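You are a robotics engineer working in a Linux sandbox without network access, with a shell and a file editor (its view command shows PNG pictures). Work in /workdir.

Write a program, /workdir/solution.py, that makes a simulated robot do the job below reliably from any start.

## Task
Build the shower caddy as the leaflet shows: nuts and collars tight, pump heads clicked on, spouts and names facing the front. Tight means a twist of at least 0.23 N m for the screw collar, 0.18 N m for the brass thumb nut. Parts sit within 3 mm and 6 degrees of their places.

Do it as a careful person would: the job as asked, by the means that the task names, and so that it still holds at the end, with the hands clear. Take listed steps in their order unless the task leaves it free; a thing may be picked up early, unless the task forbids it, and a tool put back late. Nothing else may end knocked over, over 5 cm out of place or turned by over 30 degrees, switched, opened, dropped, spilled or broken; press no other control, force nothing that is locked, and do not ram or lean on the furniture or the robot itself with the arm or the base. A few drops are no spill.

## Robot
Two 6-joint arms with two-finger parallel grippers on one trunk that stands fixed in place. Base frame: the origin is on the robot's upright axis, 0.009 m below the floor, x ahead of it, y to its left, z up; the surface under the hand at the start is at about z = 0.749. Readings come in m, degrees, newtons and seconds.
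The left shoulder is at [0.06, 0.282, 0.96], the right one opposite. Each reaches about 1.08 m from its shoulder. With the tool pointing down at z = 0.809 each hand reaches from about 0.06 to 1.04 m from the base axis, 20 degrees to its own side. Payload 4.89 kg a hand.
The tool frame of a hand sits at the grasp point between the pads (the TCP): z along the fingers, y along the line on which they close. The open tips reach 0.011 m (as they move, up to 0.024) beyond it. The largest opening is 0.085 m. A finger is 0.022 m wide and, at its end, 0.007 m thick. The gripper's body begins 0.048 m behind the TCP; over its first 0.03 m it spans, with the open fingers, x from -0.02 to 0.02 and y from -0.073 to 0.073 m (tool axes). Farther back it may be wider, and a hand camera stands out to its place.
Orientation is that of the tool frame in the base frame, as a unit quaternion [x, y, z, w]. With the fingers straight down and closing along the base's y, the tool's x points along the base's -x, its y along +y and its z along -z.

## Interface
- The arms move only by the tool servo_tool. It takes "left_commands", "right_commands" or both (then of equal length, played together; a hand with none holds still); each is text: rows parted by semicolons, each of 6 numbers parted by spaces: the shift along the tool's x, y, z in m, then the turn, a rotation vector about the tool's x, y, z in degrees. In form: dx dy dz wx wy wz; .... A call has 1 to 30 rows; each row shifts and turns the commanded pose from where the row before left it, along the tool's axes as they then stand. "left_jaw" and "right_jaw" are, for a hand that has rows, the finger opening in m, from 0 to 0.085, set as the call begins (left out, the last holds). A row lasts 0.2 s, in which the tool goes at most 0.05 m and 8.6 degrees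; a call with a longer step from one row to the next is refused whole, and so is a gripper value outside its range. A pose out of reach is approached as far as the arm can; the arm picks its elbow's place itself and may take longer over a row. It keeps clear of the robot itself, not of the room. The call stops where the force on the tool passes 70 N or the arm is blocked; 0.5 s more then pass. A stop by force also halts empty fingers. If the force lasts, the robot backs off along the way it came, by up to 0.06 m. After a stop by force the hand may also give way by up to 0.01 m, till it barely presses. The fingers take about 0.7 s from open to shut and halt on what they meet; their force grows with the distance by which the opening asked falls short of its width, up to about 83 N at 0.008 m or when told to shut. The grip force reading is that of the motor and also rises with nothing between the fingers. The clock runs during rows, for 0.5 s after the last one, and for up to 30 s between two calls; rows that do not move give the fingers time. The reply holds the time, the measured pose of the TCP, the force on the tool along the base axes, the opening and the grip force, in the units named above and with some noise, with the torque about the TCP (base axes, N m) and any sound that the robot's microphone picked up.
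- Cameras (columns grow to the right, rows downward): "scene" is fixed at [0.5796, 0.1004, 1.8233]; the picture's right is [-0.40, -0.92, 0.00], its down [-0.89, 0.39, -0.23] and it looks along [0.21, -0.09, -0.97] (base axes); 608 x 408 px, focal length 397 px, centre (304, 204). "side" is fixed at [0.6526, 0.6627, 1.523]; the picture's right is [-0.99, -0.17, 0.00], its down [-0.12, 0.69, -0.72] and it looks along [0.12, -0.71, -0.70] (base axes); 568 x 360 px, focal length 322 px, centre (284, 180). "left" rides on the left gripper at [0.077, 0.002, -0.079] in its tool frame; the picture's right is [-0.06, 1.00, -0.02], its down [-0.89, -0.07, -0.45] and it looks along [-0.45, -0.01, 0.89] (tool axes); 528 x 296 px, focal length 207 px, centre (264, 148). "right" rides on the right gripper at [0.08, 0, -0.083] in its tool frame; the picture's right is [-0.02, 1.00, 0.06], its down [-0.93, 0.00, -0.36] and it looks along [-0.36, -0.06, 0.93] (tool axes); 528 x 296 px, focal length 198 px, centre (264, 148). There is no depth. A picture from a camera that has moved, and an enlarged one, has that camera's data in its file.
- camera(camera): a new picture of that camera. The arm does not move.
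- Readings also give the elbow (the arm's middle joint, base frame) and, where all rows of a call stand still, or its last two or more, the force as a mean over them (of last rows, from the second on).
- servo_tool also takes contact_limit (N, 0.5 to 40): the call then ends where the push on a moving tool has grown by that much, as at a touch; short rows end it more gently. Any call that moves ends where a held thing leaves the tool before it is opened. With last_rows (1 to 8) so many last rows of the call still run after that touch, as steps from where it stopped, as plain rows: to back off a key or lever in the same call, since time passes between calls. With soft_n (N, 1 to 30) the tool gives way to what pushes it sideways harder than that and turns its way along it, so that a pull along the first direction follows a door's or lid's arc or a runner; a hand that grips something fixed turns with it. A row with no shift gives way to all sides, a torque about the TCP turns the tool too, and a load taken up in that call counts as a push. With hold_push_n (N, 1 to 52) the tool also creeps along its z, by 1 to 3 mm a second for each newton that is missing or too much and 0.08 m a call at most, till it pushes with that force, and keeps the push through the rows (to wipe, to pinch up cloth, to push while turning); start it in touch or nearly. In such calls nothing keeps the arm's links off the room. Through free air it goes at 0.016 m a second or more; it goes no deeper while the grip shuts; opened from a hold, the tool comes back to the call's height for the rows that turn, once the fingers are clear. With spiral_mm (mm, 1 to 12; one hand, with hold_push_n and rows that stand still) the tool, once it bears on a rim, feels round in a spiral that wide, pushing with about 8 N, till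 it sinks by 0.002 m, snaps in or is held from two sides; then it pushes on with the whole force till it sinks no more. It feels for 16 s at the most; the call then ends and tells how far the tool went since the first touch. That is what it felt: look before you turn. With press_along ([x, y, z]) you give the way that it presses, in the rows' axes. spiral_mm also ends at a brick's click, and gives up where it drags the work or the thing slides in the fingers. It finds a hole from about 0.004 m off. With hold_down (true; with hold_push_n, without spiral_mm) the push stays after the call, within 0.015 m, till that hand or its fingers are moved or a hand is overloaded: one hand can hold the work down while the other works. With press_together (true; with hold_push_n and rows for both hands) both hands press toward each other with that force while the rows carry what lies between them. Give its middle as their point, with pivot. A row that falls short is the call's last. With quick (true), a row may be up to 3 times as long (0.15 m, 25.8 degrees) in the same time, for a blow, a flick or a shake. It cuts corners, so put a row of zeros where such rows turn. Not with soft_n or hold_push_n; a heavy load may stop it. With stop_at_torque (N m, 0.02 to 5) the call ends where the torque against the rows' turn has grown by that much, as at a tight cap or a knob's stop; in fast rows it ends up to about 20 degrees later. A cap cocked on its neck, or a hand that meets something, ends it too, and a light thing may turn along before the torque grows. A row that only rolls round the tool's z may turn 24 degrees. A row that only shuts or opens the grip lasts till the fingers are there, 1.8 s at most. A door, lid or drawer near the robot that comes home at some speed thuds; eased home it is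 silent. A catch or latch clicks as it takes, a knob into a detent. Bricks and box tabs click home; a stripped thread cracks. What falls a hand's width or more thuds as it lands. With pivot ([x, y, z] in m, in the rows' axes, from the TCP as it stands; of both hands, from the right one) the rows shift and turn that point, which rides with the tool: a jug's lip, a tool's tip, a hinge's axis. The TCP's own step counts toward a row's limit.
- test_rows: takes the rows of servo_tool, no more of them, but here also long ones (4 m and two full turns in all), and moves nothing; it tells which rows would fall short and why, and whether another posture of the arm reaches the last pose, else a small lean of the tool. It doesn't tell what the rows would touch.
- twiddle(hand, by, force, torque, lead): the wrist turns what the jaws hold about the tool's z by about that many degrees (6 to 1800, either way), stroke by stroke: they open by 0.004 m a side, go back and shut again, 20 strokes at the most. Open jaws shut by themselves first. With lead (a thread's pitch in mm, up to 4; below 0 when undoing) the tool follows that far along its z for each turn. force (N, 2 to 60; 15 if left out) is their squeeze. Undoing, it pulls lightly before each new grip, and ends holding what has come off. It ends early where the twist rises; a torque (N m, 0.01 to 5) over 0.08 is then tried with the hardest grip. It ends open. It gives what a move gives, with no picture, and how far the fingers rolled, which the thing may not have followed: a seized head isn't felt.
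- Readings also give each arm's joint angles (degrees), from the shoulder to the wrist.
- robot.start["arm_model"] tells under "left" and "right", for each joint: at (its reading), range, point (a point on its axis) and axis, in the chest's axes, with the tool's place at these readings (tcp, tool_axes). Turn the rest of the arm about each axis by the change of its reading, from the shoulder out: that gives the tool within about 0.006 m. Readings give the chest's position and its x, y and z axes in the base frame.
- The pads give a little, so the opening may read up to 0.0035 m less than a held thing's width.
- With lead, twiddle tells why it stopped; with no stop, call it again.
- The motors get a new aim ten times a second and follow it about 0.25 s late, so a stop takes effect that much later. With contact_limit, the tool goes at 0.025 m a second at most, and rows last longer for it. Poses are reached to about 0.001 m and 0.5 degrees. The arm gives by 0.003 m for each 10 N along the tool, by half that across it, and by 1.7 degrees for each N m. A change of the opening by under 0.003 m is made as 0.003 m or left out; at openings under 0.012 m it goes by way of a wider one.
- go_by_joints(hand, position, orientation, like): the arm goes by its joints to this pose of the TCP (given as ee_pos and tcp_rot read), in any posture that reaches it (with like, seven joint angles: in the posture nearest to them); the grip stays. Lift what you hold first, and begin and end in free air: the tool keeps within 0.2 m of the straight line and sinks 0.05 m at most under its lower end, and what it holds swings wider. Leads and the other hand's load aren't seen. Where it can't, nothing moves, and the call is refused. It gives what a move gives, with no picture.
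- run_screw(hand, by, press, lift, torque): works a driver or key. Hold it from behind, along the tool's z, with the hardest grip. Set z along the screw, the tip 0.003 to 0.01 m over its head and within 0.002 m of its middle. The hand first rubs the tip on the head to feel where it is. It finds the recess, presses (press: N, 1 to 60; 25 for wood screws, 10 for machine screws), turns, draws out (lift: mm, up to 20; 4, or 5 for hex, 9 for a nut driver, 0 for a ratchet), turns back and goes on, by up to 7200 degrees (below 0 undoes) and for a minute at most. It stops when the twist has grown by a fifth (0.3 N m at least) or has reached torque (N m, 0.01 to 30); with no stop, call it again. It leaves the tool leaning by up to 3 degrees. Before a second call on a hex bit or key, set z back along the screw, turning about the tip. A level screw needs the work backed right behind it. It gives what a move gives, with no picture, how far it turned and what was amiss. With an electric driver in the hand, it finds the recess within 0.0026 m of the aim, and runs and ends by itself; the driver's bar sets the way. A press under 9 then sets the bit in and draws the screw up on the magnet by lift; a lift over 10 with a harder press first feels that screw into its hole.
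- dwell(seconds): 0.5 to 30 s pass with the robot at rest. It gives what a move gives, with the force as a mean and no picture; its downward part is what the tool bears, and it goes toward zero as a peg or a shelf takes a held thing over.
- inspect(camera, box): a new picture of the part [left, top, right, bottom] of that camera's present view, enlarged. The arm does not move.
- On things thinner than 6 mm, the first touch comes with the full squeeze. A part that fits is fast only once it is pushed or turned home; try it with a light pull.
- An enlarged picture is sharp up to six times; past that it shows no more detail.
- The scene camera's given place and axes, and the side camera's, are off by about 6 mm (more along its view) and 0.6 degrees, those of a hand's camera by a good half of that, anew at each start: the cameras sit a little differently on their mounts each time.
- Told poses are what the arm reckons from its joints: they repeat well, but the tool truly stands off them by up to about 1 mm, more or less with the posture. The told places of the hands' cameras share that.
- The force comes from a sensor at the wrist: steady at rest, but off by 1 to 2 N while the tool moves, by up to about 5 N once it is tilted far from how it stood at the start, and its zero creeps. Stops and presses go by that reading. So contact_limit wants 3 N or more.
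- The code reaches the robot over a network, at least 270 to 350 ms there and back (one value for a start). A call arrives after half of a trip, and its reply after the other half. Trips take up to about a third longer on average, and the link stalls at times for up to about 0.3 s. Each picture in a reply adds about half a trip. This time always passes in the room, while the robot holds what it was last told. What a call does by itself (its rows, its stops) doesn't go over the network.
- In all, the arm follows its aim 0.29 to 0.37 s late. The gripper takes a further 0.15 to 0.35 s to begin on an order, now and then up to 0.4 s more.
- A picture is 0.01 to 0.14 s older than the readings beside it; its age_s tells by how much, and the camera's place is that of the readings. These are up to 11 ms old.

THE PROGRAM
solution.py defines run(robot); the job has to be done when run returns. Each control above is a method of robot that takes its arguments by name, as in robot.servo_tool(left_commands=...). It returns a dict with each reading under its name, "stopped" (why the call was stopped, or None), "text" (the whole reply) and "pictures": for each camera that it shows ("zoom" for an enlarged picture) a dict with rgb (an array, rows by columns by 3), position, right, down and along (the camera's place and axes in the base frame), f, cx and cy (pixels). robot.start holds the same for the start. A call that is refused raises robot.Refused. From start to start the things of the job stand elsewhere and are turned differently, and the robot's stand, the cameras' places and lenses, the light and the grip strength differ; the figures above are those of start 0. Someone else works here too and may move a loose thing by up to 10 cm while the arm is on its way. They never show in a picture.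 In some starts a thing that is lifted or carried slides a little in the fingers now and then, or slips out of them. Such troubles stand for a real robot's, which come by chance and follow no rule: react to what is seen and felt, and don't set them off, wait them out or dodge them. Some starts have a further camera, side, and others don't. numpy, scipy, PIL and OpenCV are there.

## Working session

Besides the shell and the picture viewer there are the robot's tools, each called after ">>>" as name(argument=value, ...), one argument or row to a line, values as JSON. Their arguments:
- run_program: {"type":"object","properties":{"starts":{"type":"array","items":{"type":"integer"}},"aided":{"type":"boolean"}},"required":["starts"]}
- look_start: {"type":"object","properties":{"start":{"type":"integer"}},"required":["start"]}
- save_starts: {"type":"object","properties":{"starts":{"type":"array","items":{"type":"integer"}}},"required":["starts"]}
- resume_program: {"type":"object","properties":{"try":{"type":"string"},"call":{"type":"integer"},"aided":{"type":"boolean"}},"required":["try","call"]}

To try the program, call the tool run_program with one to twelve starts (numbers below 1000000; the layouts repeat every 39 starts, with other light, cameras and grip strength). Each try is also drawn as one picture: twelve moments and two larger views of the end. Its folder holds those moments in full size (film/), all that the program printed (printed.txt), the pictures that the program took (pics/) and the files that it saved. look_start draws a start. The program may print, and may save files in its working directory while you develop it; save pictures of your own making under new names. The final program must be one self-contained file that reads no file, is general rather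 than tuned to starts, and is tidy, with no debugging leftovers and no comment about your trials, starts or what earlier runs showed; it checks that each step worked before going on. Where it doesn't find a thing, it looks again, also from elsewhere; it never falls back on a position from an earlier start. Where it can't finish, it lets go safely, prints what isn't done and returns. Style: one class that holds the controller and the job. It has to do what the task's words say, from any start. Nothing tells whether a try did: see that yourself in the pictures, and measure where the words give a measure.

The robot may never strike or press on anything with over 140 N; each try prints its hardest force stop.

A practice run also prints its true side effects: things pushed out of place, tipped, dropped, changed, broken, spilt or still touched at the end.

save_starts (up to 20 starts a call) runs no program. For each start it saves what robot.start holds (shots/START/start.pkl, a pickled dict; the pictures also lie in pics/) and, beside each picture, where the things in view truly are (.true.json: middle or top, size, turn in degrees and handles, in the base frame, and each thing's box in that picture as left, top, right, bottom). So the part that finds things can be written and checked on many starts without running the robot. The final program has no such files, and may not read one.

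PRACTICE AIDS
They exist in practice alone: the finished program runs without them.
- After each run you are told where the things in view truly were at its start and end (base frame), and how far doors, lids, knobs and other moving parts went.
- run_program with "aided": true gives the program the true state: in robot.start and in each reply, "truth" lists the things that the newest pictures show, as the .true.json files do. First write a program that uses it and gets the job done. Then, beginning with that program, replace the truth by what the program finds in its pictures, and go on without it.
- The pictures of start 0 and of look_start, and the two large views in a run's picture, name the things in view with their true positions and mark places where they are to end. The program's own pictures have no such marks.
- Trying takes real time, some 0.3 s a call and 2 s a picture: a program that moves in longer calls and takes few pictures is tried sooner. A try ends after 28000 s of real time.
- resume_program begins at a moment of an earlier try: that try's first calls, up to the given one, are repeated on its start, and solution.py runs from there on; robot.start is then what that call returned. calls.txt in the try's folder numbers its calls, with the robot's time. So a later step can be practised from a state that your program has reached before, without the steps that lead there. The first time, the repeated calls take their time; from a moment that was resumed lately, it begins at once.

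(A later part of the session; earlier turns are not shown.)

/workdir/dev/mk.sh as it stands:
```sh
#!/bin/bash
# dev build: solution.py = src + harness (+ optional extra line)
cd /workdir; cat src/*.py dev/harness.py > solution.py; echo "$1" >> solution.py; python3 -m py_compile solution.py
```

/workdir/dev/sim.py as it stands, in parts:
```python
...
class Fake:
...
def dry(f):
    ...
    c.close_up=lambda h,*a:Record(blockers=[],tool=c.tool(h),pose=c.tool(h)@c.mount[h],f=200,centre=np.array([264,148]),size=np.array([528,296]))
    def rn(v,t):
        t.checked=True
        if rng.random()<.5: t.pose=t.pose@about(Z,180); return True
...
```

```bash
cd /workdir && sed -n 1,400p src/e_look.py
```

```text
# ---------------------------------------------------------------- the job

class CaddyBuilder:
    """Finds the kit, brings the base within reach and puts the parts on in the leaflet's order."""

    APPROACH, RELEASE = 14, 8
    TRIES = 6
    COLOURS = ("green", "orange", "pink")
    MOVABLE = ("tray", "bottle", "nut", "collar", "head")
    PARK = ((420, 600, 1100), 0, 0)
    LOOKOUTS = (((660, 170, 1080), 0, -8), ((780, 480, 1050), -50, -5), ((520, 520, 1100), -15, 0))

    def __init__(self, robot):
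        self.robot = robot
        self.reading, self.tools = None, {}
        self.note(robot.start)
        self.lens = {camera: robot.start["pictures"][camera] for camera in ("scene", *HANDS)}
        self.mount = {hand: inverse(self.tool(hand)) @ camera_pose(self.lens[hand]) for hand in HANDS}
        self.fix = {camera: np.eye(4) for camera in self.lens}
        self.cast = {}
        self.wood = np.array([0.9, 0.06])
        self.scale = 1.0
        self.table = 740.0
        self.floor = np.full(MAP_SIZE, self.table, np.float32)
        self.things = []
        self.base = None
        self.held = None
        self.lost = None
        self.strength = 7.0
        self.grasps = {}
        self.steps = leaflet(self.COLOURS)

    # ------------------------------------------------------------ readings and pictures

    def note(self, reply):
        self.reading = reply
        for hand in HANDS:
            turn = np.degrees(Rotation.from_quat(reply[f"{hand}_tcp_rot"]).as_rotvec())
            self.tools[hand] = frame(1000 * np.array(reply[f"{hand}_ee_pos"]), turn)

    def tool(self, hand):
        return self.tools[hand]

    def gap(self, hand):
        return 1000 * self.reading[f"{hand}_finger_gap"]

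    def force(self, hand):
        return np.array(self.reading[f"{hand}_contact_force"])

    def twist(self, hand):
        return self.reading[f"{hand}_wrist_torque"][2]

    def enlarge(self, camera, box):
        return self.robot.inspect(camera=camera, box=[int(edge) for edge in box])["pictures"]["zoom"]

    def develop(self, camera, picture):
        """Makes a view with the camera's true place, the fingers before it and tones relative to the table."""
        view = new_view(camera, picture)
        view.pose = view.told @ self.fix[camera]
        if camera in HANDS:
            view.tool = view.told @ inverse(self.mount[camera])
            view.blockers = [(finger_shape(self.gap(camera)), view.tool)]
        if camera not in self.cast:
            pixels = project(view, np.mgrid[680:1050:8, -450:450:8, :1].reshape(3, -1).T + self.table * Z)
            tones = sample(view.tone, pixels[within(view, pixels)])
            self.cast[camera] = np.median(tones[tones[:, 0] < np.percentile(tones[:, 0], 30) + 0.08], axis=0)
            tones = (tones - self.cast[camera])[:, :2]
            for spread in (0.36, 0.2, 0.1) if camera == "scene" else ():
                self.wood = np.median([self.wood, *tones[length((tones - self.wood) * (1, 3)) < spread]], axis=0)
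        view.tone, view.wood = view.tone - self.cast[camera], self.wood
        table = length(view.tone[::3, ::3, :2]) < 0.06
        if table.mean() > 0.03:
            view.tone[..., 2] -= np.median(view.tone[::3, ::3, 2][table])
        return view

    def overview(self, camera):
        """All that a camera sees, twice enlarged."""
        high, wide = np.array(self.lens[camera]["rgb"].shape[:2]) // 2
        tiles = [[self.enlarge(camera, (x, y, x + wide, y + high)) for x in (0, wide)] for y in (0, high)]
        whole = np.vstack([np.hstack([tile["rgb"] for tile in row]) for row in tiles])
        return camera, dict(tiles[0][0], rgb=whole)

    def close_up(self, hand, points, margin):
        """A hand camera's picture, enlarged as far as it still shows the points with a margin."""
        lens = self.lens[hand]
        local = apply(inverse(self.tool(hand) @ self.mount[hand] @ self.fix[hand]), points)
        depth = np.maximum(local[:, 2:], 40)
        size = np.array(lens["rgb"].shape[1::-1])
        low = np.maximum((lens["f"] * (local[:, :2] - margin) / depth).min(0) + size / 2, 0)
        high = np.minimum((lens["f"] * (local[:, :2] + margin) / depth).max(0) + size / 2, size)
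        half = np.floor(size / 2 * np.clip(((high - low) / size).max(), 1 / 6, 1))
        middle = np.clip(np.round((low + high) / 2), half, size - half)
        view = self.develop(hand, self.enlarge(hand, (*(middle - half), *(middle + half))))
        self.tools[hand] = view.tool
        return view

    def survey(self):
        """Overviews by both hands from the lookouts, after one by the scene camera with the arms clear."""
        pictures = []
        for lookout in self.LOOKOUTS:
            self.station_both(*lookout)
            pictures += [self.overview(hand) for hand in HANDS]
        self.station_both(*self.PARK)
        return [self.develop(*picture) for picture in [self.overview("scene"), *pictures]]

    # ------------------------------------------------------------ finding things

    def new_thing(self, name, colour=None):
        shape = np.array(SHAPES[name], float) * np.r_[[self.scale] * 8, 1]
        corners = np.vstack(hulls(shape))
        middle = (corners.min(0) + corners.max(0)) / 2 * (1, 1, 0.1 if name == "base" else 1)
        return Record(name=name, kind=KINDS[name], colour=colour or KINDS[name].colour, shape=shape,
                      hulls=hulls(shape), corners=corners, middle=middle, pose=None, seat=None, fast=False,
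                      checked=False, astray=False, radius=length((corners - middle) * (1, 1, 0.3)).max())

    def resting(self, thing, astray=False):
        """The ways in which a thing may rest on the table, with its middle over the origin."""
        poses = [frame((self.table + level * self.scale) * Z) for level in thing.kind.stands[:1 + astray]]
        for turn in thing.kind.lies if astray else ():
            lowest = apply(frame(turn=turn), thing.corners)[:, 2].min()
            poses.append(frame((self.table - lowest) * Z, turn))
        return [moved(pose, -apply(pose, thing.middle) * (1, 1, 0)) for pose in poses]

    def others(self, *but):
        return [thing for thing in self.things if not any(thing is other for other in but)]

    def blobs(self, view, thing, hint=None):
        """The middle and half extent, in pixels, of each patch of the thing's colour that nothing known explains."""
        known = [outline for other in self.things if other.colour == thing.colour
                 for outline in silhouette(view, other, other.pose)]
        known += [project(view, apply(place, hull)) for shape, place in view.blockers for hull in hulls(shape)]
        explained = cv2.dilate(fill(np.zeros(view.size[::-1], np.uint8), known, 1), np.ones((7, 7)))
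        mask = cv2.morphologyEx(shade(view, thing.colour) & (1 - explained), cv2.MORPH_OPEN, np.ones((3, 3)))
        _, _, stats, middles = cv2.connectedComponentsWithStats(mask)
        found = [(project(view, hint), 100)] if thing.astray and hint is not None else []
        for (_, _, wide, high, area), pixel in zip(stats[1:], middles[1:]):
            point = sight(view, pixel, (self.table + thing.middle[2]) * Z)
            size = pixel_size(view, point)
            least = 0.15 * np.prod(np.sort(np.ptp(thing.corners, axis=0))[:2])
            on_table = 500 < point[0] < 1170 and -1 < self.floor[cells(point)] - self.table < 50
            if on_table and max(least, 40) < area * size ** 2 < 40 * thing.radius ** 2 + 9000:
                found.append((pixel, max(wide, high) / 2 * size))
        return found

    def match(self, view, thing, rest, pixel, reach):
        """The best score and pose of a thing that rests so near a pixel, whichever way it is turned."""
        middle = sight(view, pixel, apply(rest, thing.middle))
        sides = thing.kind.sides * (2 if thing.name == "name" else 1) if rest[2, 2] > 0.9 else 1
        poses = frame(middle * (1, 1, 0)) @ about(Z, np.arange(0, 360 / sides, 10 if sides > 2 else 6)) @ rest
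        return sweep(view, thing, poses, np.clip(reach, 15, 200))

    def settle(self, views, thing, pose, reach=6, swing=4, depth=0.25, others=()):
        """Searches the first view near a pose, then fits the thing to all views. Returns support and pose."""
        turns = [0] if thing.kind.sides == ROUND and abs(pose[2, 2]) > 0.9 else np.linspace(-swing, swing, 3 + swing)
        poses = moved(pose, turn=np.outer(turns, Z), pivot=apply(pose, thing.middle))
        _, pose = sweep(views[0], thing, poses, reach, others=[*views[0].blockers, *others])
        tilt = 3 if thing.astray or thing.name == "pump" and not thing.seat else 0.1
        return refine(views, thing, pose, (3, 3, depth, tilt, tilt, 3), others=others)

    def lift(self, view, views, thing, pose):
        """Slides a pose along a view's line of sight to the height at which all views show the thing best."""
        ray = view.pose[:3, 3] - apply(pose, thing.middle)
        sightings = [(each, seen_edges(each, thing.shape, pose, each.blockers)) for each in views]
        return max(moved(pose, np.outer(np.arange(0, 125 * self.scale, 1.5), ray / ray[2])),
                   key=lambda guess: sum(support(each, found, guess) for each, found in sightings))

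    def sightings(self, view, views, things, hint):
        """Rated poses for those patches in a view, or places near the hint, that look most like one of the things."""
        guesses = [(*self.match(view, thing, rest, pixel, reach), thing) for thing in things
                   for pixel, reach in self.blobs(view, thing, hint) for rest in self.resting(thing, thing.astray)]
        for score, pose, thing in sorted(guesses, key=lambda guess: -guess[0])[:7 * len(things)]:
            _, pose = self.settle([view], thing, pose)
            sigmas = (3, 3, 0.3, 0.1, 0.1, 3)
            if thing.astray:
                sigmas = (3, 3, 3, 6, 6, 4)
                _, pose = refine(views, thing, self.lift(view, views, thing, pose), sigmas)
            clear, pose = refine(views, thing, pose, sigmas, others=self.screens(thing, pose))
            if max(coverage(each, thing, pose, thing.colour) for each in views) > 0.3:
                yield Record(rating=clear + 0.3 * score, clear=clear, name=thing.name, pose=pose)

    def spot(self, views, wanted):
        """Looks for the wanted things, all of one colour, and adds those that it finds to the known ones."""
        fits, examined = [], []
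        for view in views:
            fits += self.sightings(view, views, list({thing.name: thing for thing in wanted}.values()), self.lost)
            for fit in sorted(fits, key=lambda fit: -fit.rating):
                thing = next((thing for thing in wanted if thing.name == fit.name), None)
                least = 0.35 if view is views[-1] else 0.65 if thing and thing.astray else 0.52
                if not thing or fit.clear < least or self.taken(thing, fit.pose):
                    continue
                if thing.astray:
                    middle = apply(fit.pose, thing.middle)
                    if len(examined) > 4 or any(length(middle - other) < 12 for other in examined):
                        continue
                    examined.append(middle)
                    thing, fit = self.examine(thing, fit.pose, wanted)
                if thing:
                    thing.pose = fit.pose
                    self.things.append(thing)
                    wanted = [other for other in wanted if other is not thing]
            if not wanted:
                return

    def screens(self, thing, pose, near=170):
        """The shapes and poses of what stands near enough to hide the thing."""
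        slot = [(np.array(block(60, 18, 0, 8 * self.scale) + hollow(60, 2.6, 1, 8)), pose)]
        around = [(other.shape, other.pose) for other in self.others(thing, self.held and self.held.thing)
                  if length((other.pose - pose)[:2, 3]) < near + other.radius]
        return around + slot * self.racked(thing, pose)

    def racked(self, thing, pose):
        """Whether this is a name plate that stands in its wooden rack."""
        return bool(thing.name == "name" and not thing.seat and pose[2, 2] > 0.9 and 3 < pose[2, 3] - self.table < 9)

    def fit(self, views, thing, reach):
        """Measures a thing that should be within reach of where it is thought to be."""
        freedom = (2 if len(views) > 1 else 0.25, self.screens(thing, thing.pose))
        clear, pose = self.settle(views, thing, thing.pose, reach, 4, *freedom)
        if clear < 0.6:
            wider = self.settle(views, thing, thing.pose, 22, 16, *freedom)
            clear, pose = wider if wider[0] > max(clear + 0.12, 0.5) else (clear, pose)
        if clear < 0.35:
            if not thing.seat and thing is not self.base:
                self.lose(thing, thing.pose)
            raise RuntimeError(f"the {thing.name} is not where it should be")
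        self.correct(thing, pose)

    def lose(self, thing, pose):
        """Forgets a thing, but for where it last was."""
        thing.pose, self.lost = pose, apply(pose, thing.middle)
        if thing is self.base:
            thing.pose = frame((*pose[:2, 3], self.table), heading(pose) * Z)
        else:
            self.things = self.others(thing)
        self.lost[2] = min(self.lost[2], self.table + 30)

    def correct(self, thing, pose):
        """Notes a thing's pose. With the base or the lock plate on it, the whole caddy shifts and turns."""
        if thing is self.base or thing is self.landmark():
            was = thing.pose
            shift, turn = (pose - was)[:3, 3] * (1, 1, 0), wrap(heading(pose) - heading(was)) * Z
            for other in self.things:
                if other.seat or other is self.base:
                    other.pose = moved(other.pose, shift, turn, was[:3, 3])
        thing.pose = pose

    def landmark(self):
        """The part by which the caddy is best seen from above."""
        return next((plate for plate in self.known("plate") if plate.seat), self.base)

    def find_caddy(self, views, pivot):
        """Measures the caddy, which may have been shifted or have turned about the pivot."""
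        landmark, fits = self.landmark(), []
        for swing, reach in ((0, 4), (50, 14), (30, 110)):
            poses = moved(landmark.pose, turn=np.outer(np.arange(-swing, swing + 1, 2), Z), pivot=pivot)
            fits.append(self.settle(views, landmark, sweep(views[0], landmark, poses, reach)[1], 8, 2))
        clear, pose = max(fits, key=lambda fit: fit[0])
        if clear < 0.3:
            raise RuntimeError("the caddy is not to be seen")
        self.correct(landmark, pose)

    def look_from(self, hand, poses, points, margin):
        """Close-ups of the points from each pose, the last one first. The hand stands at the first pose."""
        views = [self.close_up(hand, points, margin)]
        for pose in poses[1:]:
            self.steer(hand, pose)
            views.insert(0, self.close_up(hand, points, margin))
        return views

    def peer_at(self, thing, pose, height, turn=0):
        """Close-ups, by the nearer hand, of where a thing would be in this pose."""
        middle = apply(pose, thing.middle)
        hand = "left" if middle[1] > 0 else "right"
        home = reachable(hand, frame(middle + (height + thing.radius) * Z, turn * Z) @ about(Y, -10) @ DOWN)
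        home = reachable(hand, moved(home, max(20 - self.clearance(hand, 85, 12)(home), 0) * Z))
        poses = self.vantages(hand, home, 85)
        self.travel(hand, poses[0], 85)
        return self.look_from(hand, poses, apply(pose, thing.corners), 22)

    def locate(self, hand, thing, reach):
        """Measures a thing from where the hand is and from beside that. Returns the first picture."""
        poses = self.vantages(hand, self.tool(hand), self.gap(hand))[::-1]
        views = self.look_from(hand, poses, self.visible(thing), reach + 3)[::-1]
        self.fit(views, thing, reach)
        return views[0]

    def visible(self, thing):
        """The corners of a thing, less those that are sunk in a bottle or a rack."""
        low = 95 * self.scale if thing.name == "pump" and thing.pose[2, 2] > 0.9 else 0
        return apply(thing.pose, thing.corners[thing.corners[:, 2] >= low])

    def faces_front(self, view, thing):
        """Whether a name plate's lettering is on what its pose takes for the front."""
        facing = np.sign(apply(inverse(thing.pose), view.pose[:3, 3])[1])
        face = np.mgrid[-21:21:0.25, :1, 11:23:0.5].T[:, 0] + 2 * facing * Y
        tones = np.log(sample(view.light, project(view, apply(thing.pose, self.scale * face))).sum(-1) + 0.003)
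        strokes = ndimage.gaussian_filter(tones, (2, 1)) - ndimage.gaussian_filter(tones, (2, 10))
        return (abs(strokes).mean(1).max() > 0.06) == (facing < 0)

    def read_name(self, thing):
        """Looks at a name plate's face and turns its pose so that the lettering is on its front."""
        along = thing.pose[:2, 0] * np.sign(thing.pose[1, 0])
        views = self.peer_at(thing, thing.pose, 45, np.degrees(np.arctan2(-along[0], along[1])))
        self.fit(views, thing, 14)
        if not self.faces_front(views[0], thing):
            thing.pose = thing.pose @ about(Z, 180)
        thing.checked = True

    def map_floor(self, views):
        """Maps the table top, with the stands on it as low humps and the leaflet as a high one."""
        ground = np.dstack([np.moveaxis(np.indices(MAP_SIZE), 0, -1) * CELL + MAP_CORNER, np.full(MAP_SIZE, self.table)])
        bare = np.zeros(MAP_SIZE, np.uint8)
        for view in views:
            pixels = project(view, ground)
            bare |= sample(shade(view, "table"), pixels, cv2.INTER_NEAREST) & within(view, pixels)
        patches, _ = ndimage.label(narrowed(bare, 6))
        top = cv2.findNonZero((patches == 1 + np.bincount(patches.ravel())[1:].argmax()).astype(np.uint8))
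        top = widened(fill(np.zeros(MAP_SIZE, np.uint8), [top[:, 0]], 1), 3)
        loose = fill(np.zeros(MAP_SIZE, np.uint8), [ground_plan(apply(thing.pose, thing.corners)) for thing in self.things
                                                    if thing.name not in ("plate", "name")], 1)
        unexplained = top & (1 - bare) & (1 - widened(loose, 8))
        self.floor = np.where(top, self.table, self.table - 50).astype(np.float32)
        self.floor[widened(narrowed(unexplained, 3), 3) > 0] = self.table + 11 * self.scale
        self.floor[widened(narrowed(unexplained, 48), 68) & unexplained > 0] = self.table + 300

    def taken(self, thing, pose):
        """Whether a known thing, its through holes included, already fills the place."""
        core = apply(pose, thing.middle + 0.7 * (thing.corners - thing.middle))
        solids = [(other.shape[(other.shape[:, 8] > 0) | (other.shape[:, 4] > 0)], inverse(other.pose))
                  for other in self.others(thing) if other.name not in ("rack", "base")]
        return any(np.mean(distance(shape, apply(back, core)) < 1) > 0.15 for shape, back in solids)

    def missing(self):
        """New things for all of the kit that is not known, in groups that may be mistaken for each other."""
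        groups = [[(name, None, 1)] for name in ("base", "plate", "tray", "rack")]
        groups += [[(name, colour, 1)] for name in ("bottle", "name") for colour in self.COLOURS]
        groups += [[("pump", None, 3)], [("head", None, 3), ("collar", None, 3)], [("nut", None, 2)]]
        groups = [[self.new_thing(name, colour) for name, colour, count in group
                   for _ in range(count - len(self.known(name, colour)))] for group in groups]
        return [group for group in groups if group]

    def known(self, name, colour=None):
        return [thing for thing in self.things if thing.name == name and colour in (None, thing.colour)]

    def aim_at_fingers(self, hand, views):
        """Corrects a hand camera's place so that it sees the pads where they are."""
        pads = pad_edges(self.gap(hand))
        grain = cv2.GaussianBlur(sum(view.grain for view in views), (0, 0), 1.5)
        shifts = np.mgrid[-10:10.1:1, -10:10.1:0.8, -12:12.1:1].reshape(3, -1).T
        pixels = project(views[0], pads[::3, :3] - shifts[:, None], self.mount[hand])
        normals = edge_pixels(views[0], pads[::3], np.eye(4), self.mount[hand])[1]
        rough = moved(self.mount[hand], shifts[(sample(grain, pixels) * doubled(normals)).sum((1, 2)).argmax()])
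        x = adjust([(view, pads) for view in views], lambda x: [(np.eye(4), moved(rough, x[:3], x[3:]))] * len(views),
                   (3, 3, 3, 0.3, 0.3, 0.3), (3, 2, 1.5, 1, 0.7))
        self.fix[hand] = inverse(self.mount[hand]) @ moved(rough, x[:3], x[3:])
        for view in views:
            view.pose = view.told @ self.fix[hand]

    def gauge(self, views):
        """Finds the base and, from where the hands' sight lines to it meet, the kit's size and the table's height."""
        for view in views:
            guesses = []
            for self.scale in (0.94, 1.0, 1.06):
                base = self.new_thing("base")
                for pixel, reach in self.blobs(view, base):
                    score, pose = self.match(view, base, self.resting(base)[0], pixel, reach)
                    guesses += [(score, self.scale, base, pose @ about(Z, turn)) for turn in (0, 180)]
            fits = [(*self.settle([view], base, pose, 12, depth=20), scale, base)
                    for _, scale, base, pose in sorted(guesses, key=lambda guess: -guess[0])[:6]]
            clear, pose, self.scale, base = max(fits, key=lambda fit: fit[0], default=(0, None, 1.0, None))
            if clear > 0.4:
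                break
        else:
            raise RuntimeError("the base is not to be seen")
        eye = view.pose[:3, 3]
        stretch = (self.table - eye[2]) / (pose[2, 3] - eye[2])
        self.scale *= stretch
        base, pose = self.new_thing("base"), moved(pose, (pose[:3, 3] - eye) * (stretch - 1))
        fits = [(view.pose[:3, 3], *self.settle([view], base, pose, 35, 2, 20)) for view in views]
        good = sorted(fits[1:], key=lambda fit: -fit[1])[:4]
        system = np.vstack([np.c_[np.eye(3), eye - seen[:3, 3]] for eye, _, seen in good])
        *where, stretch = np.linalg.lstsq(system, np.concatenate([eye for eye, _, _ in good]), rcond=None)[0]
        self.scale, self.table = self.scale * stretch, where[2]
        base = self.new_thing("base")
        base.pose = frame(where, heading(good[0][2]) * Z)
        self.base, self.things = base, [base]
        eye, _, seen = fits[0]
        views[0].pose = moved(views[0].pose, where - (eye + (seen[:3, 3] - eye) * stretch))
        self.fix["scene"] = inverse(views[0].told) @ views[0].pose

    def calibrate(self, views, things):
        """Fits the cameras' places, the kit's size and the table's height to the pads and to these things."""
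        cameras = list(self.fix)
        items = [(view, i, seen_edges(view, thing.shape, thing.pose, view.blockers + self.screens(thing, thing.pose), 6))
                 for view in views for i, thing in enumerate(things)]
        items = [item for item in items if len(item[2]) >= 12]
        items += [(view, None, pad_edges(self.gap(view.camera))) for view in views if view.camera in HANDS]
```

```bash
cd /workdir && sed -n 401,480p src/e_look.py; cat src/b_parts.py
```

```text
        def unpack(x):
            fixes = {camera: self.fix[camera] @ frame(part[:3], part[3:])
                     for camera, part in zip(cameras, x[2:20].reshape(3, 6))}
            return fixes, [moved(thing.pose, (dx, dy, x[1]), turn * Z)
                           for thing, (dx, dy, turn) in zip(things, x[20:].reshape(-1, 3))]

        def place(x):
            fixes, poses = unpack(x)
            grow = np.diag([1 + x[0]] * 3 + [1])
            return [(view.tool if i is None else poses[i] @ grow, view.told @ fixes[view.camera]) for view, i, _ in items]

        sigmas = [0.02, 5] + [10] * 3 + [0.6] * 3 + ([2] * 3 + [0.3] * 3) * 2 + [3, 3, 1] * len(things)
        x = adjust([(view, found) for view, _, found in items], place, sigmas, (3, 2, 1.5, 1, 1))
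        self.fix, poses = unpack(x)
        self.scale, self.table = self.scale * (1 + x[0]), self.table + x[1]
        for thing in self.things:
            vars(thing).update(vars(self.new_thing(thing.name, thing.colour)), pose=moved(thing.pose, x[1] * Z))
        for thing, pose in zip(things, poses):
            thing.pose = pose
        for view in views:
            view.pose = view.told @ self.fix[view.camera]

    def first_look(self):
        views = self.survey()
        for hand in HANDS:
            self.aim_at_fingers(hand, [view for view in views if view.camera == hand])
        self.gauge(views)
        self.calibrate(views, self.things)
        for name in ("plate", "tray"):
            self.spot(views, [self.new_thing(name)])
        self.calibrate(views, self.things)
        for group in self.missing():
            if group[0].name in ("rack", "bottle"):
                self.spot(views, group)
        self.map_floor(views)
        for group in self.missing():
            self.spot(views, group)
        self.calibrate(views, [thing for thing in self.things if thing.name in ("base", "plate", "collar", "nut")])
        self.map_floor(views)
        if self.missing():
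            self.review()

    def review(self):
        """Looks the table over again: forgets what is not where it was, and finds what is missing."""
        views = self.survey()
        self.find_caddy(views, self.base.pose[:3, 3])
        for thing in self.others(self.base):
            if not thing.seat:
                clear, _ = refine(views, thing, thing.pose, (2, 2, 0.3, 0.1, 0.1, 2),
                                  others=self.screens(thing, thing.pose))
                if clear < 0.4 or thing.astray:
                    self.things = self.others(thing)
        for group in self.missing():
            for thing in group:
                thing.astray = thing.name != "rack"
            self.spot(views, group)

    def examine(self, thing, rough, wanted):
        """Looks from near at what may be a stray thing. Returns which of the wanted it is, if any, and how it lies."""
        views, middle = self.peer_at(thing, rough, 60), apply(rough, thing.middle)
        kinds = {other.name: other for other in wanted}
        clear, pose = self.settle(views, thing, rough, depth=3, others=self.screens(thing, rough))
        fits = [Record(clear=clear + 0.02, name=thing.name, pose=pose),
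                *self.sightings(views[0], views, list(kinds.values()), middle)]
        for fit in sorted(fits, key=lambda fit: -fit.clear):
            thing = kinds[fit.name]
            coloured = max(coverage(view, thing, fit.pose, thing.colour) for view in views) > 0.4
            if fit.clear > 0.45 and coloured and not self.taken(thing, fit.pose):
                return thing, fit
        return None, None


# ---------------------------------------------------------------- the kit, at its nominal size

COLUMNS = (-70, 0, 70)
POSTS = (-126, 126)
ROW, TRAY_ROW, NAME_ROW = 28, -25.1, -58.1

SHAPES = {
    "base": block(142, 66, 0, 6)
    + block(103.35, 21.3, 6, 12, y=TRAY_ROW) + hollow(101.2, 19.15, 6, 12, y=TRAY_ROW)
    + sum((block(27.35, 27.35, 6, 18, x, ROW) + hollow(24.95, 24.95, 6, 18, x, ROW)
           + block(29.2, 5.2, 6, 14, x, NAME_ROW) + hollow(26.9, 2.95, 6, 14, x, NAME_ROW) for x in COLUMNS), [])
    + sum((turned([(6, 7), (106, 7), (106, 3), (130, 3)], x, ROW) for x in POSTS), []),
    "tray": block(100, 18, 0, 18, r=6) + hollow(98, 16, 2, 18, r=4),
    "bottle": turned([(0, 6.6), (2, 8.6), (89.6, 8.6), (93.9, 7.5), (97.1, 4.4), (98.2, 0.1)], a=15.5, b=15.5)
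    + turned([(98.2, 12), (121.6, 12), (122.6, 11)]) + bore(8.5, 60, 122.6),
    "plate": block(138, 21, 0, 6) + sum((bore(13.35, 0, 6, x) for x in COLUMNS), [])
    + sum((bore(3.42, 0, 6, x) for x in POSTS), []),
    "nut": turned([(0, 7), (5, 7), (5, 11.7), (6, 12.7), (14, 12.7), (15, 11.7)]) + bore(3.2, 0, 15),
    "pump": turned([(0, 2.5), (65, 2.5), (77, 7.5), (101.5, 7.5), (101.5, 10), (103.5, 10), (103.5, 11.6),
                    (105.5, 11.6), (105.5, 6.5), (121, 6.5), (123, 5), (123, 3.5), (139, 3.5), (140, 2.5)]),
    "collar": turned([(0, 15), (1, 16), (14.6, 16), (15.6, 15)]) + bore(7.2, 12, 15.6)
    + turned([(0, 13), (12, 13)], sign=-2),
    "head": turned([(0, 10.5), (9, 10.5), (17, 11.6), (19.5, 10.9)]) + block(3.7, 17.5, 13, 17.6, y=-25.7),
    "name": block(26, 2, 0, 28),
    "caddy": block(142, 66, 0, 34) + block(96, 26, 34, 176, y=ROW) + block(139, 13, 34, 130, y=ROW),
    "groove": block(70, 18, -6, 8) + hollow(70, 2.8, 0.01, 8),
    "rack": block(90, 18, 101, 111) + block(5, 18, 8, 101, x=85) + block(5, 18, 8, 101, x=-85)
    + block(90, 28, 0, 8),
}


def grip(point, closing, width, room, cost=0, flip=0):
    """A pinch at a point, along each closing direction, that may reach `room` past it; with flip 180 from below."""
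    return Record(point=np.array(point, float), closing=np.atleast_1d(closing), width=width, room=room,
                  cost=cost, flip=flip)


def kind(colour, sides, grips=(), force=60, entry=0, play=0.55, push=4, stands=(0,), lies=()):
    """sides: in how many turns it looks the same; entry: how far above its seat it meets its guide; play: its
    clearance there; stands: heights at which it may stand at first; lies: turns into which it may fall."""
    return Record(colour=colour, sides=sides, grips=grips, force=force, entry=entry, play=play, push=push,
                  stands=stands, lies=lies)


ROUND = 36
ANY = range(0, 180, 10)
KINDS = {
    "base": kind("light", 1, [grip((0, -1.45, 9.5), 90, 9, 2.7)]
                 + [grip((x, ROW, 95), range(0, 180, 20), 14, 12) for x in POSTS], force=200, entry=40),
    "caddy": kind("light", 1),
    "plate": kind("light", 2, [grip((x, 0, 3.5), 90, 42, 2.8, abs(x) / 6) for x in (0, -35, 35, -70, 70)],
                  entry=24, stands=(12, 0)),
    "tray": kind("light", 2, [grip((x, 0, 16), 90, 36, 3.2, abs(x) / 6) for x in (0, -40, 40)]
                 + [grip((0, 0, 12), 90, 36, 8, 15)],
                 force=28, entry=6, play=0.8),
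    "rack": kind("wood", 2),
    "groove": kind("wood", 2),
    "bottle": kind(None, 4, [grip((0, 0, z), flats, 24, 9, 2 * (z - 113) + cost) for z in (113, 118)
                             for flats, cost in (((0, 90), 0), ((30, 60, 120, 150), 6))],
                   force=45, entry=12, play=0.8, lies=(90 * X,)),
    "pump": kind("light", ROUND, [grip((0, 0, 114), ANY, 13, 7), grip((0, 0, 132), ANY, 7, 7, 25)],
                 entry=104, play=1.5, push=10, stands=(10,), lies=(85 * X,)),
    "name": kind(None, 1, [grip((0, 0, 22), 0, 52, 6), grip((0, 0, 25), 0, 52, 4, 5)]
                 + [grip((x, 0, 22), 90, 4, 7, 25 + abs(x)) for x in (0, -15, 15)],
                 force=35, entry=8, play=0.8, stands=(6, 0), lies=(90 * X,)),
    "head": kind("dark", 1, [grip((0, 0, 12), range(-30, 31, 10), 24, 8)]
                 + [grip((0, -15.8, 15.5), 90, 54.8, 3.5 + 4 * (not flip), 20, flip=flip) for flip in (0, 180)],
                 entry=4, lies=(180 * Y, 21 * X, 90 * Y, -90 * Y)),
    "collar": kind("dark", ROUND, [grip((0, 0, 8), ANY, 31.6, 6.5, flip=flip) for flip in (0, 180)],
                   entry=38, lies=(180 * X, 90 * X)),
    "nut": kind("brass", ROUND, [grip((0, 0, 10), ANY, 24.8, 8.3), grip((0, 0, 10), ANY, 24.8, 4, flip=180)],
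                entry=12, lies=(180 * X, 90 * X, 46 * X)),
}
HEAD_TOP = kind("dark", ROUND, [grip((0, 0, 19.5), ANY, 0, 0.01)])


def leaflet(colours):
    """The steps in their order. place: where in the base's frame the part is let go; host: what guides it there;
    sink: how far it is then screwed or pressed down."""
    def step(name, place, host, colour=None, sink=0, pitch=0, torque=0):
        return Record(name=name, colour=colour, place=np.array(place, float), host=host, sink=sink, pitch=pitch,
                      torque=torque, done=False)

    return [step("tray", (0, TRAY_ROW, 6), "base"),
            *(step("bottle", (x, ROW, 6), "base", colour) for x, colour in zip(COLUMNS, colours)),
            step("plate", (0, ROW, 106), "base"),
            *(step("nut", (x, ROW, 118), "plate", sink=6, pitch=1, torque=0.18) for x in POSTS),
            *(step("pump", (x, ROW, 25.5), "bottle") for x in COLUMNS),
            *(step("collar", (x, ROW, 127.6), "pump", sink=6, pitch=3, torque=0.23) for x in COLUMNS),
            *(step("head", (x, ROW, 162), "pump", sink=6.5) for x in COLUMNS),
            *(step("name", (x, NAME_ROW, 6), "base", colour) for x, colour in zip(COLUMNS, colours))]
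```

```bash
cd /workdir/dev && python3 - <<'E'
s=open('sim.py').read()
s=s.replace("def rn(v,t):","def rn(t):")
open('sim.py','w').write(s)
E
time python3 sim.py looks/c{21,23,25,33}.pkl; cd /workdir; dev/mk.sh "DROP=['bottle','plate','nut','pump','collar','head','name']; LAX=1"; cat src/d_plan.py
```

```text
21 t643 cpu47 (1006,101,92) col:l0(0) hea:l-15(12) HAUL[-20, -35]^0(940,260,92) bas:l0(23) (924,140,-76) tra:l-5(6) bot:l-10(5) bot:l-20(11) bot:l-30(16) pla:l-30(20) nut:l-5(3) ~l0/300 nut:l-35(18) ~l-40/90 pum:l-45(25) pum:r-50(33) pum:r-50(27) col:l-10(9) ~l-10/160 col:l-20(14) ~l-15/110 col:l-40(28) ~r-50/70 hea:l-10(6) hea:l-20(10) hea:r40(41) nam:r0(13) nam:r-40(24) nam:r0(5) nam:l-20(21) nam:r-20(33)
23 t546 cpu11 (967,-117,-82) HAUL[-30, -30]^0(924,-120,-89) (924,-120,-89) tra:r0(9) bot:l-45(23) bot:l-50(33) bot:r-45(36) pla:r45(39) nut:l-30(15) ~l-40/110 nut:r-15(8) ~r-15/140 pum:r-35(18) pum:r-25(15) pum:r-20(12) col:r-35(22) ~r-30/100 col:r-20(16) ~r-25/110 col:r-15(14) ~r-20/130 hea:r-40(20) hea:r-25(19) hea:r-20(10) nam:r30(35) nam:r-15(17) nam:r0(30) nam:r-15(17)
25 t654 cpu16 (957,161,-92) tra:r0(1) HAUL[-20, -45]^42(692,140,-83) (692,140,-83) tra:r0(1) bot:l0(0) bot:l0(1) bot:l-10(6) pla:r0(15) nut:l0(1) ~l0/300 nut:r0(0) ~l0/300 pum:r-15(8) pum:r-10(5) pum:r-5(3) col:l0(4) ~l0/300 col:l0(4) ~l0/300 col:r0(4) ~l0/300 hea:l0(2) hea:l0(0) hea:l0(0) nam:r0(30) nam:r-20(10) nam:r0(9) nam:l-25(22) nam:r0(2) nam:r-25(24)
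33 t537 cpu9 (952,-9,-97) (952,-9,-97) tra:r-35(27) bot:l-35(24) bot:l-40(22) bot:l-50(29) pla:r50(48) nut:l-30(15) ~l-45/110 nut:r-20(10) ~r-30/130 pum:r-50(29) pum:r-40(22) pum:r-30(18) col:l-35(22) ~l-45/90 col:r-35(24) ~l-40/40 col:r-30(19) ~r-45/120 hea:l-35(18) hea:l-40(24) hea:l-45(26) nam:r50(66) nam:r-20(10) nam:r-35(27) nam:r-35(27)


# ---------------------------------------------------------------- reach and room

CELL, MAP_CORNER, MAP_SIZE = 1.5, np.array([400, -900]), (640, 1200)
FULL_SPAN, FULL_SPIN, FULL_LEAN = 806, 170, 52
STILL, DOWN = np.eye(4), about(Y, 180)
HAND_SKIN = skin(HAND_SHAPE, 16)


def cells(points):
    index = np.clip((points[..., :2] - MAP_CORNER) / CELL + 0.5, 0, np.array(MAP_SIZE) - 1).astype(int)
    return index[..., 0], index[..., 1]


def ground_plan(corners):
    return ((corners[:, :2] - MAP_CORNER) / CELL)[:, ::-1]


def widened(chart, margin):
    size = 2 * round(margin / CELL) + 1
    return cv2.dilate(chart, cv2.getStructuringElement(cv2.MORPH_ELLIPSE, (size, size)))


def narrowed(mask, margin):
    return 1 - widened(1 - mask, margin)


def relief(floor, things):
    """The height map of these things on the floor."""
    chart = floor.copy()
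    for corners in sorted((apply(thing.pose, hull) for thing in things for hull in thing.hulls),
                          key=lambda corners: corners[:, 2].max()):
        fill(chart, [ground_plan(corners)], float(corners[:, 2].max()))
    for tray in (thing for thing in things if thing.name == "tray"):
        inside = apply(tray.pose, hulls(abs(tray.shape))[1])
        fill(chart, [ground_plan(inside)], float(inside[:, 2].min()))
    return np.maximum(chart, floor)


def underside(shape):
    """Points over the bottom and the sides of a shape."""
    x, y, a, b, z, _, r, _, _ = shape[0]
    grid = np.mgrid[-a:a + 0.1:16, -b:b + 0.1:16, :1].reshape(3, -1).T
    return np.vstack([grid + (x, y, z), skin(shape, 16)])


def headroom(chart, points):
    """How far the lowest of each set of points lies above a height map."""
    return (points[..., 2] - chart[cells(points)]).min(-1, initial=999)


def posture(hand, tools):
    """For tool poses: the arm's span, the last joint's angle, the way out from the shoulder, the arm's underside."""
    side = HANDS[hand]
    shoulder = np.array([60, 420 * side, 960])
    wrist = tools[..., :3, 3] - 242 * tools[..., :3, 2] - shoulder
    swing = np.arctan2(wrist[..., 1], wrist[..., 0]) + side * np.arcsin(134 / np.maximum(length(wrist[..., :2]), 134))
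    outward = np.stack([np.cos(swing), np.sin(swing), 0 * swing], -1)
    across = np.cross(Z, outward)
    link = unit(np.cross(tools[..., :3, 2], across))
    forearm = wrist - 100 * link + 134 * side * across
    spin = np.degrees(np.arctan2((link * tools[..., :3, 1]).sum(-1), -(link * tools[..., :3, 0]).sum(-1)))
    underside = [share * forearm - side * aside * across - 52 * Z
                 for share in (1.04, 1, 0.95, 0.89, 0.83, 0.77) for aside in range(-50, 180 if share > 0.9 else 50, 45)]
    return Record(span=length(forearm), spin=spin, outward=outward, underside=shoulder + np.stack(underside, -2))


def grasps(thing, scale):
    """All tool poses, in the thing's frame, that pinch it. Those of one family differ only by its symmetry."""
    found, outside = [], skin(thing.shape, 16)
    for hold in thing.kind.grips:
        closing, tilt = (grid.ravel() for grid in np.meshgrid(np.r_[hold.closing, hold.closing + 180], range(-50, 51, 5)))
        sin, cos = abs(np.sin(np.radians(tilt))), np.cos(np.radians(tilt))
        aside = np.maximum(11 - hold.room * scale / (2 * sin + 1e-9), 0)
        depth = (hold.room * scale - (11 - aside) * sin) / cos
        on_pad = np.c_[-np.sign(tilt) * aside, 0 * tilt, tip(hold.width * scale) - depth]
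        poses = frame(hold.point * scale) @ about(Z, closing - 90) @ about(Y, 180 + hold.flip + tilt) @ frame(-on_pad)
        found += [Record(pose=pose, hold=hold, point=hold.point * scale, width=hold.width * scale, closing=turn,
                         tilt=slant, cost=hold.cost + 0.5 * abs(slant),
                         family=(*np.round(back[:3, 3], 1), slant + hold.flip, turn % (360 // thing.kind.sides)))
                  for pose, back, turn, slant in zip(poses, inverse(poses), closing, tilt)
                  if distance(HAND_SHAPE, apply(back, outside)).min() > 6]
    return found


def strain(hand, tools, opening, charts, lift):
    """A cost for each tool pose, for reach and for tight quarters; infinite where the hand cannot get there."""
    low, high = posture(hand, tools), posture(hand, moved(tools, lift * Z))
    span = np.maximum(low.span, high.span)
    cost = np.maximum(span - 770, 0) / 3 + (low.spin / 60) ** 2 + 60 * abs(tools[:, 2, 1])
    cost[(span > FULL_SPAN) | (span < 300) | (abs(low.spin) > FULL_SPIN) | (lean(tools) > FULL_LEAN)] = np.inf
    live = np.isfinite(cost)
    fingers = apply(tools[live], skin(finger_shape(opening), 6))
    body = np.concatenate([apply(tools[live], HAND_SKIN), low.underside[live]], axis=1)
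    for points, margin, room, price in ((fingers, 2, 0.3, np.inf), (fingers, 5, 0.3, 12), (fingers, 10, 0.3, 4),
                                        (body, 10, 6, np.inf), (body, 20, 16, 10)):
        cost[live] += np.where(headroom(charts[margin], points) < room, price, 0)
    return cost


def pair(picks, places):
    """The cheapest plan to take a thing by one of the picks and set it down by one of the places."""
    plans = [Record(cost=cost + places[key][0] + grasp.cost, hand=key[0], pick=grasp, place=places[key][1])
             for key, (cost, grasp) in picks.items() if key in places]
    return min(plans, key=lambda plan: plan.cost, default=None)


def glide(hand, start, goal, shares):
    """Poses on the way between two poses; the hand turns the way round that its last joint allows."""
    ends = np.array([start, goal])
    headings = heading(ends @ DOWN)
    leans = turn_between(about(Z, headings) @ DOWN, ends)
    arms = posture(hand, ends)
    wanted = np.diff(np.degrees(np.arctan2(arms.outward[:, 1], arms.outward[:, 0])) - arms.spin)[0]
    twist = wanted + wrap(headings[1] - headings[0] - wanted)
    blend = np.c_[1 - shares, shares]
    return frame(blend @ ends[:, :3, 3], blend @ leans) @ about(Z, headings[0] + shares * twist) @ DOWN


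def straight(start, goal, step=40.0, turn=7.5):
    """The poses, one for each row, that lead from the start to the goal."""
    shift, rotation = goal[:3, 3] - start[:3, 3], turn_between(start, goal)
    count = int(max(length(shift) / step, length(rotation) / turn)) + 1
    shares = np.arange(1, count + 1)[:, None] / count
    return list(moved(start, shares * shift, shares * rotation))


def eased(start, goal):
    """As straight, but with a short first and last row."""
    shift, rotation = goal[:3, 3] - start[:3, 3], turn_between(start, goal)
    if length(shift) < 12:
        return straight(start, goal)
    share = min(8 / length(shift), 0.3)
    first, last = (moved(start, part * shift, part * rotation) for part in (share, 1 - share))
    return straight(start, first) + straight(first, last) + straight(last, goal)


def steps_along(poses):
    return list(inverse(np.array(poses[:-1])) @ np.array(poses[1:]))


def station(hand, point, turn, tilt):
    """A tool pose given for the left hand, mirrored for the right one."""
    return frame(np.multiply(point, (1, HANDS[hand], 1)), HANDS[hand] * turn * Z) @ about(Y, -tilt) @ DOWN


def reachable(hand, tools):
    """Tool poses drawn back toward the shoulder as far as they are out of reach."""
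    arms = posture(hand, tools)
    return moved(tools, -np.maximum(arms.span - FULL_SPAN - 5, 0)[..., None] * arms.outward)


def route(hand, start, goal, room):
    """Poses that rise, cross and stop over the goal. room(tools) tells how far each pose could sink."""
    count = len(straight(start, goal)) + 1
    while length(turn_between(*np.swapaxes([glide(hand, start, goal, np.array([i, i + 1]) / count)
                                            for i in (0, count // 2, count - 1)], 0, 1))).max() > 7.5:
        count += 2
    dense = glide(hand, start, goal, np.linspace(0, 1, 6 * count + 1))
    for _ in range(3):
        least = dense[:, 2, 3] - room(dense)
        least[[0, -1]] = np.maximum(least[[0, -1]], (start[2, 3], goal[2, 3]))
        least = ndimage.maximum_filter1d(least, 13)
        dense[:, 2, 3] = np.minimum(np.maximum.accumulate(least), np.maximum.accumulate(least[::-1])[::-1])
        if posture(hand, dense).span.max() < FULL_SPAN + 7:
            break
        dense = reachable(hand, dense)
    return dense[::6]
real	0m47.375s
user	1m21.609s
sys	0m1.669s
```

```bash
cd /workdir/dev && grep -h BASE ../runs/021_start{25,33}/log.txt | cut -c1-220; python3 top.py looks/c33.pkl looks/c25.pkl; cat top.py | head -20
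```

```text
  24.4 #32 BASE [956.9 160.9 731.2] h-92.1 t0.0 -> ('[692.  140.  731.2] h-83.0 t0.0', ['tray'], [('left', np.int64(-20)), ('right', np.int64(-45))], np.float64(42.38124164097894))
 155.1 #83 BASE [956.8 161.  731.2] h-92.1 t0.0 -> ('[700.  100.  731.2] h-85.1 t0.0', ['tray'], [('left', np.int64(-20)), ('right', np.int64(-45))], np.float64(59.39281845299456))
 259.8 #133 BASE [956.9 161.  731.2] h-92.2 t0.1 -> ('[700.  100.  731.2] h-85.2 t0.0', ['tray'], [('left', np.int64(-20)), ('right', np.int64(-45))], np.float64(59.86657154420118))
 292.1 #146 BASE [956.9 161.  731.2] h-92.2 t0.1 -> ('[700.  100.  731.2] h-85.2 t0.0', [], [('left', np.int64(-20)), ('right', np.int64(-45))], np.float64(42.51199583635082))
 331.3 #159 BASE [701.1 100.6 731.3] h-84.1 t0.0 -> None
  25.2 #32 BASE [951.8  -8.5 733. ] h-97.0 t0.0 -> ('[716. 180. 733.] h-90.0 t0.0', ['collar'], [('left', np.int64(-30)), ('right', np.int64(-20))], np.float64(43.32711897117042))
  80.9 #45 BASE [951.8  -8.5 733. ] h-97.0 t0.0 -> ('[716. 180. 733.] h-90.0 t0.0', [], [('left', np.int64(-30)), ('right', np.int64(-20))], np.float64(43.32711897117042))
 123.5 #58 BASE [715.4 181.4 733.3] h-89.8 t0.0 -> None
# top view of relief maps: top.py file.pkl...
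from sim import *
def topview(c,txt=''):
    ch=relief(c.floor,c.things)-c.table; im=cv2.applyColorMap((np.sqrt(np.clip(ch+2,0,170)/170)*255).astype('u1'),cv2.COLORMAP_TURBO)[560:40:-1,1060:140:-1].copy()
    for t in c.things:
        i,j=cells(apply(t.pose,t.middle)); cv2.putText(im,t.name[:3],(1060-int(j)-12,560-int(i)-14),0,.45,(255,255,255),1)
    for x in range(500,1200,100): cv2.putText(im,str(x),(0,560-int((x-400)/1.5)),0,.45,(255,255,255),1)
    cv2.putText(im,txt,(60,20),0,.7,(255,255,255),2); return im
if __name__=='__main__': mont([topview(load(f),re.findall(r'\d+',f)[-1]) for f in sys.argv[1:]],min(2,len(sys.argv)-1),'../view/a.png',1)
```

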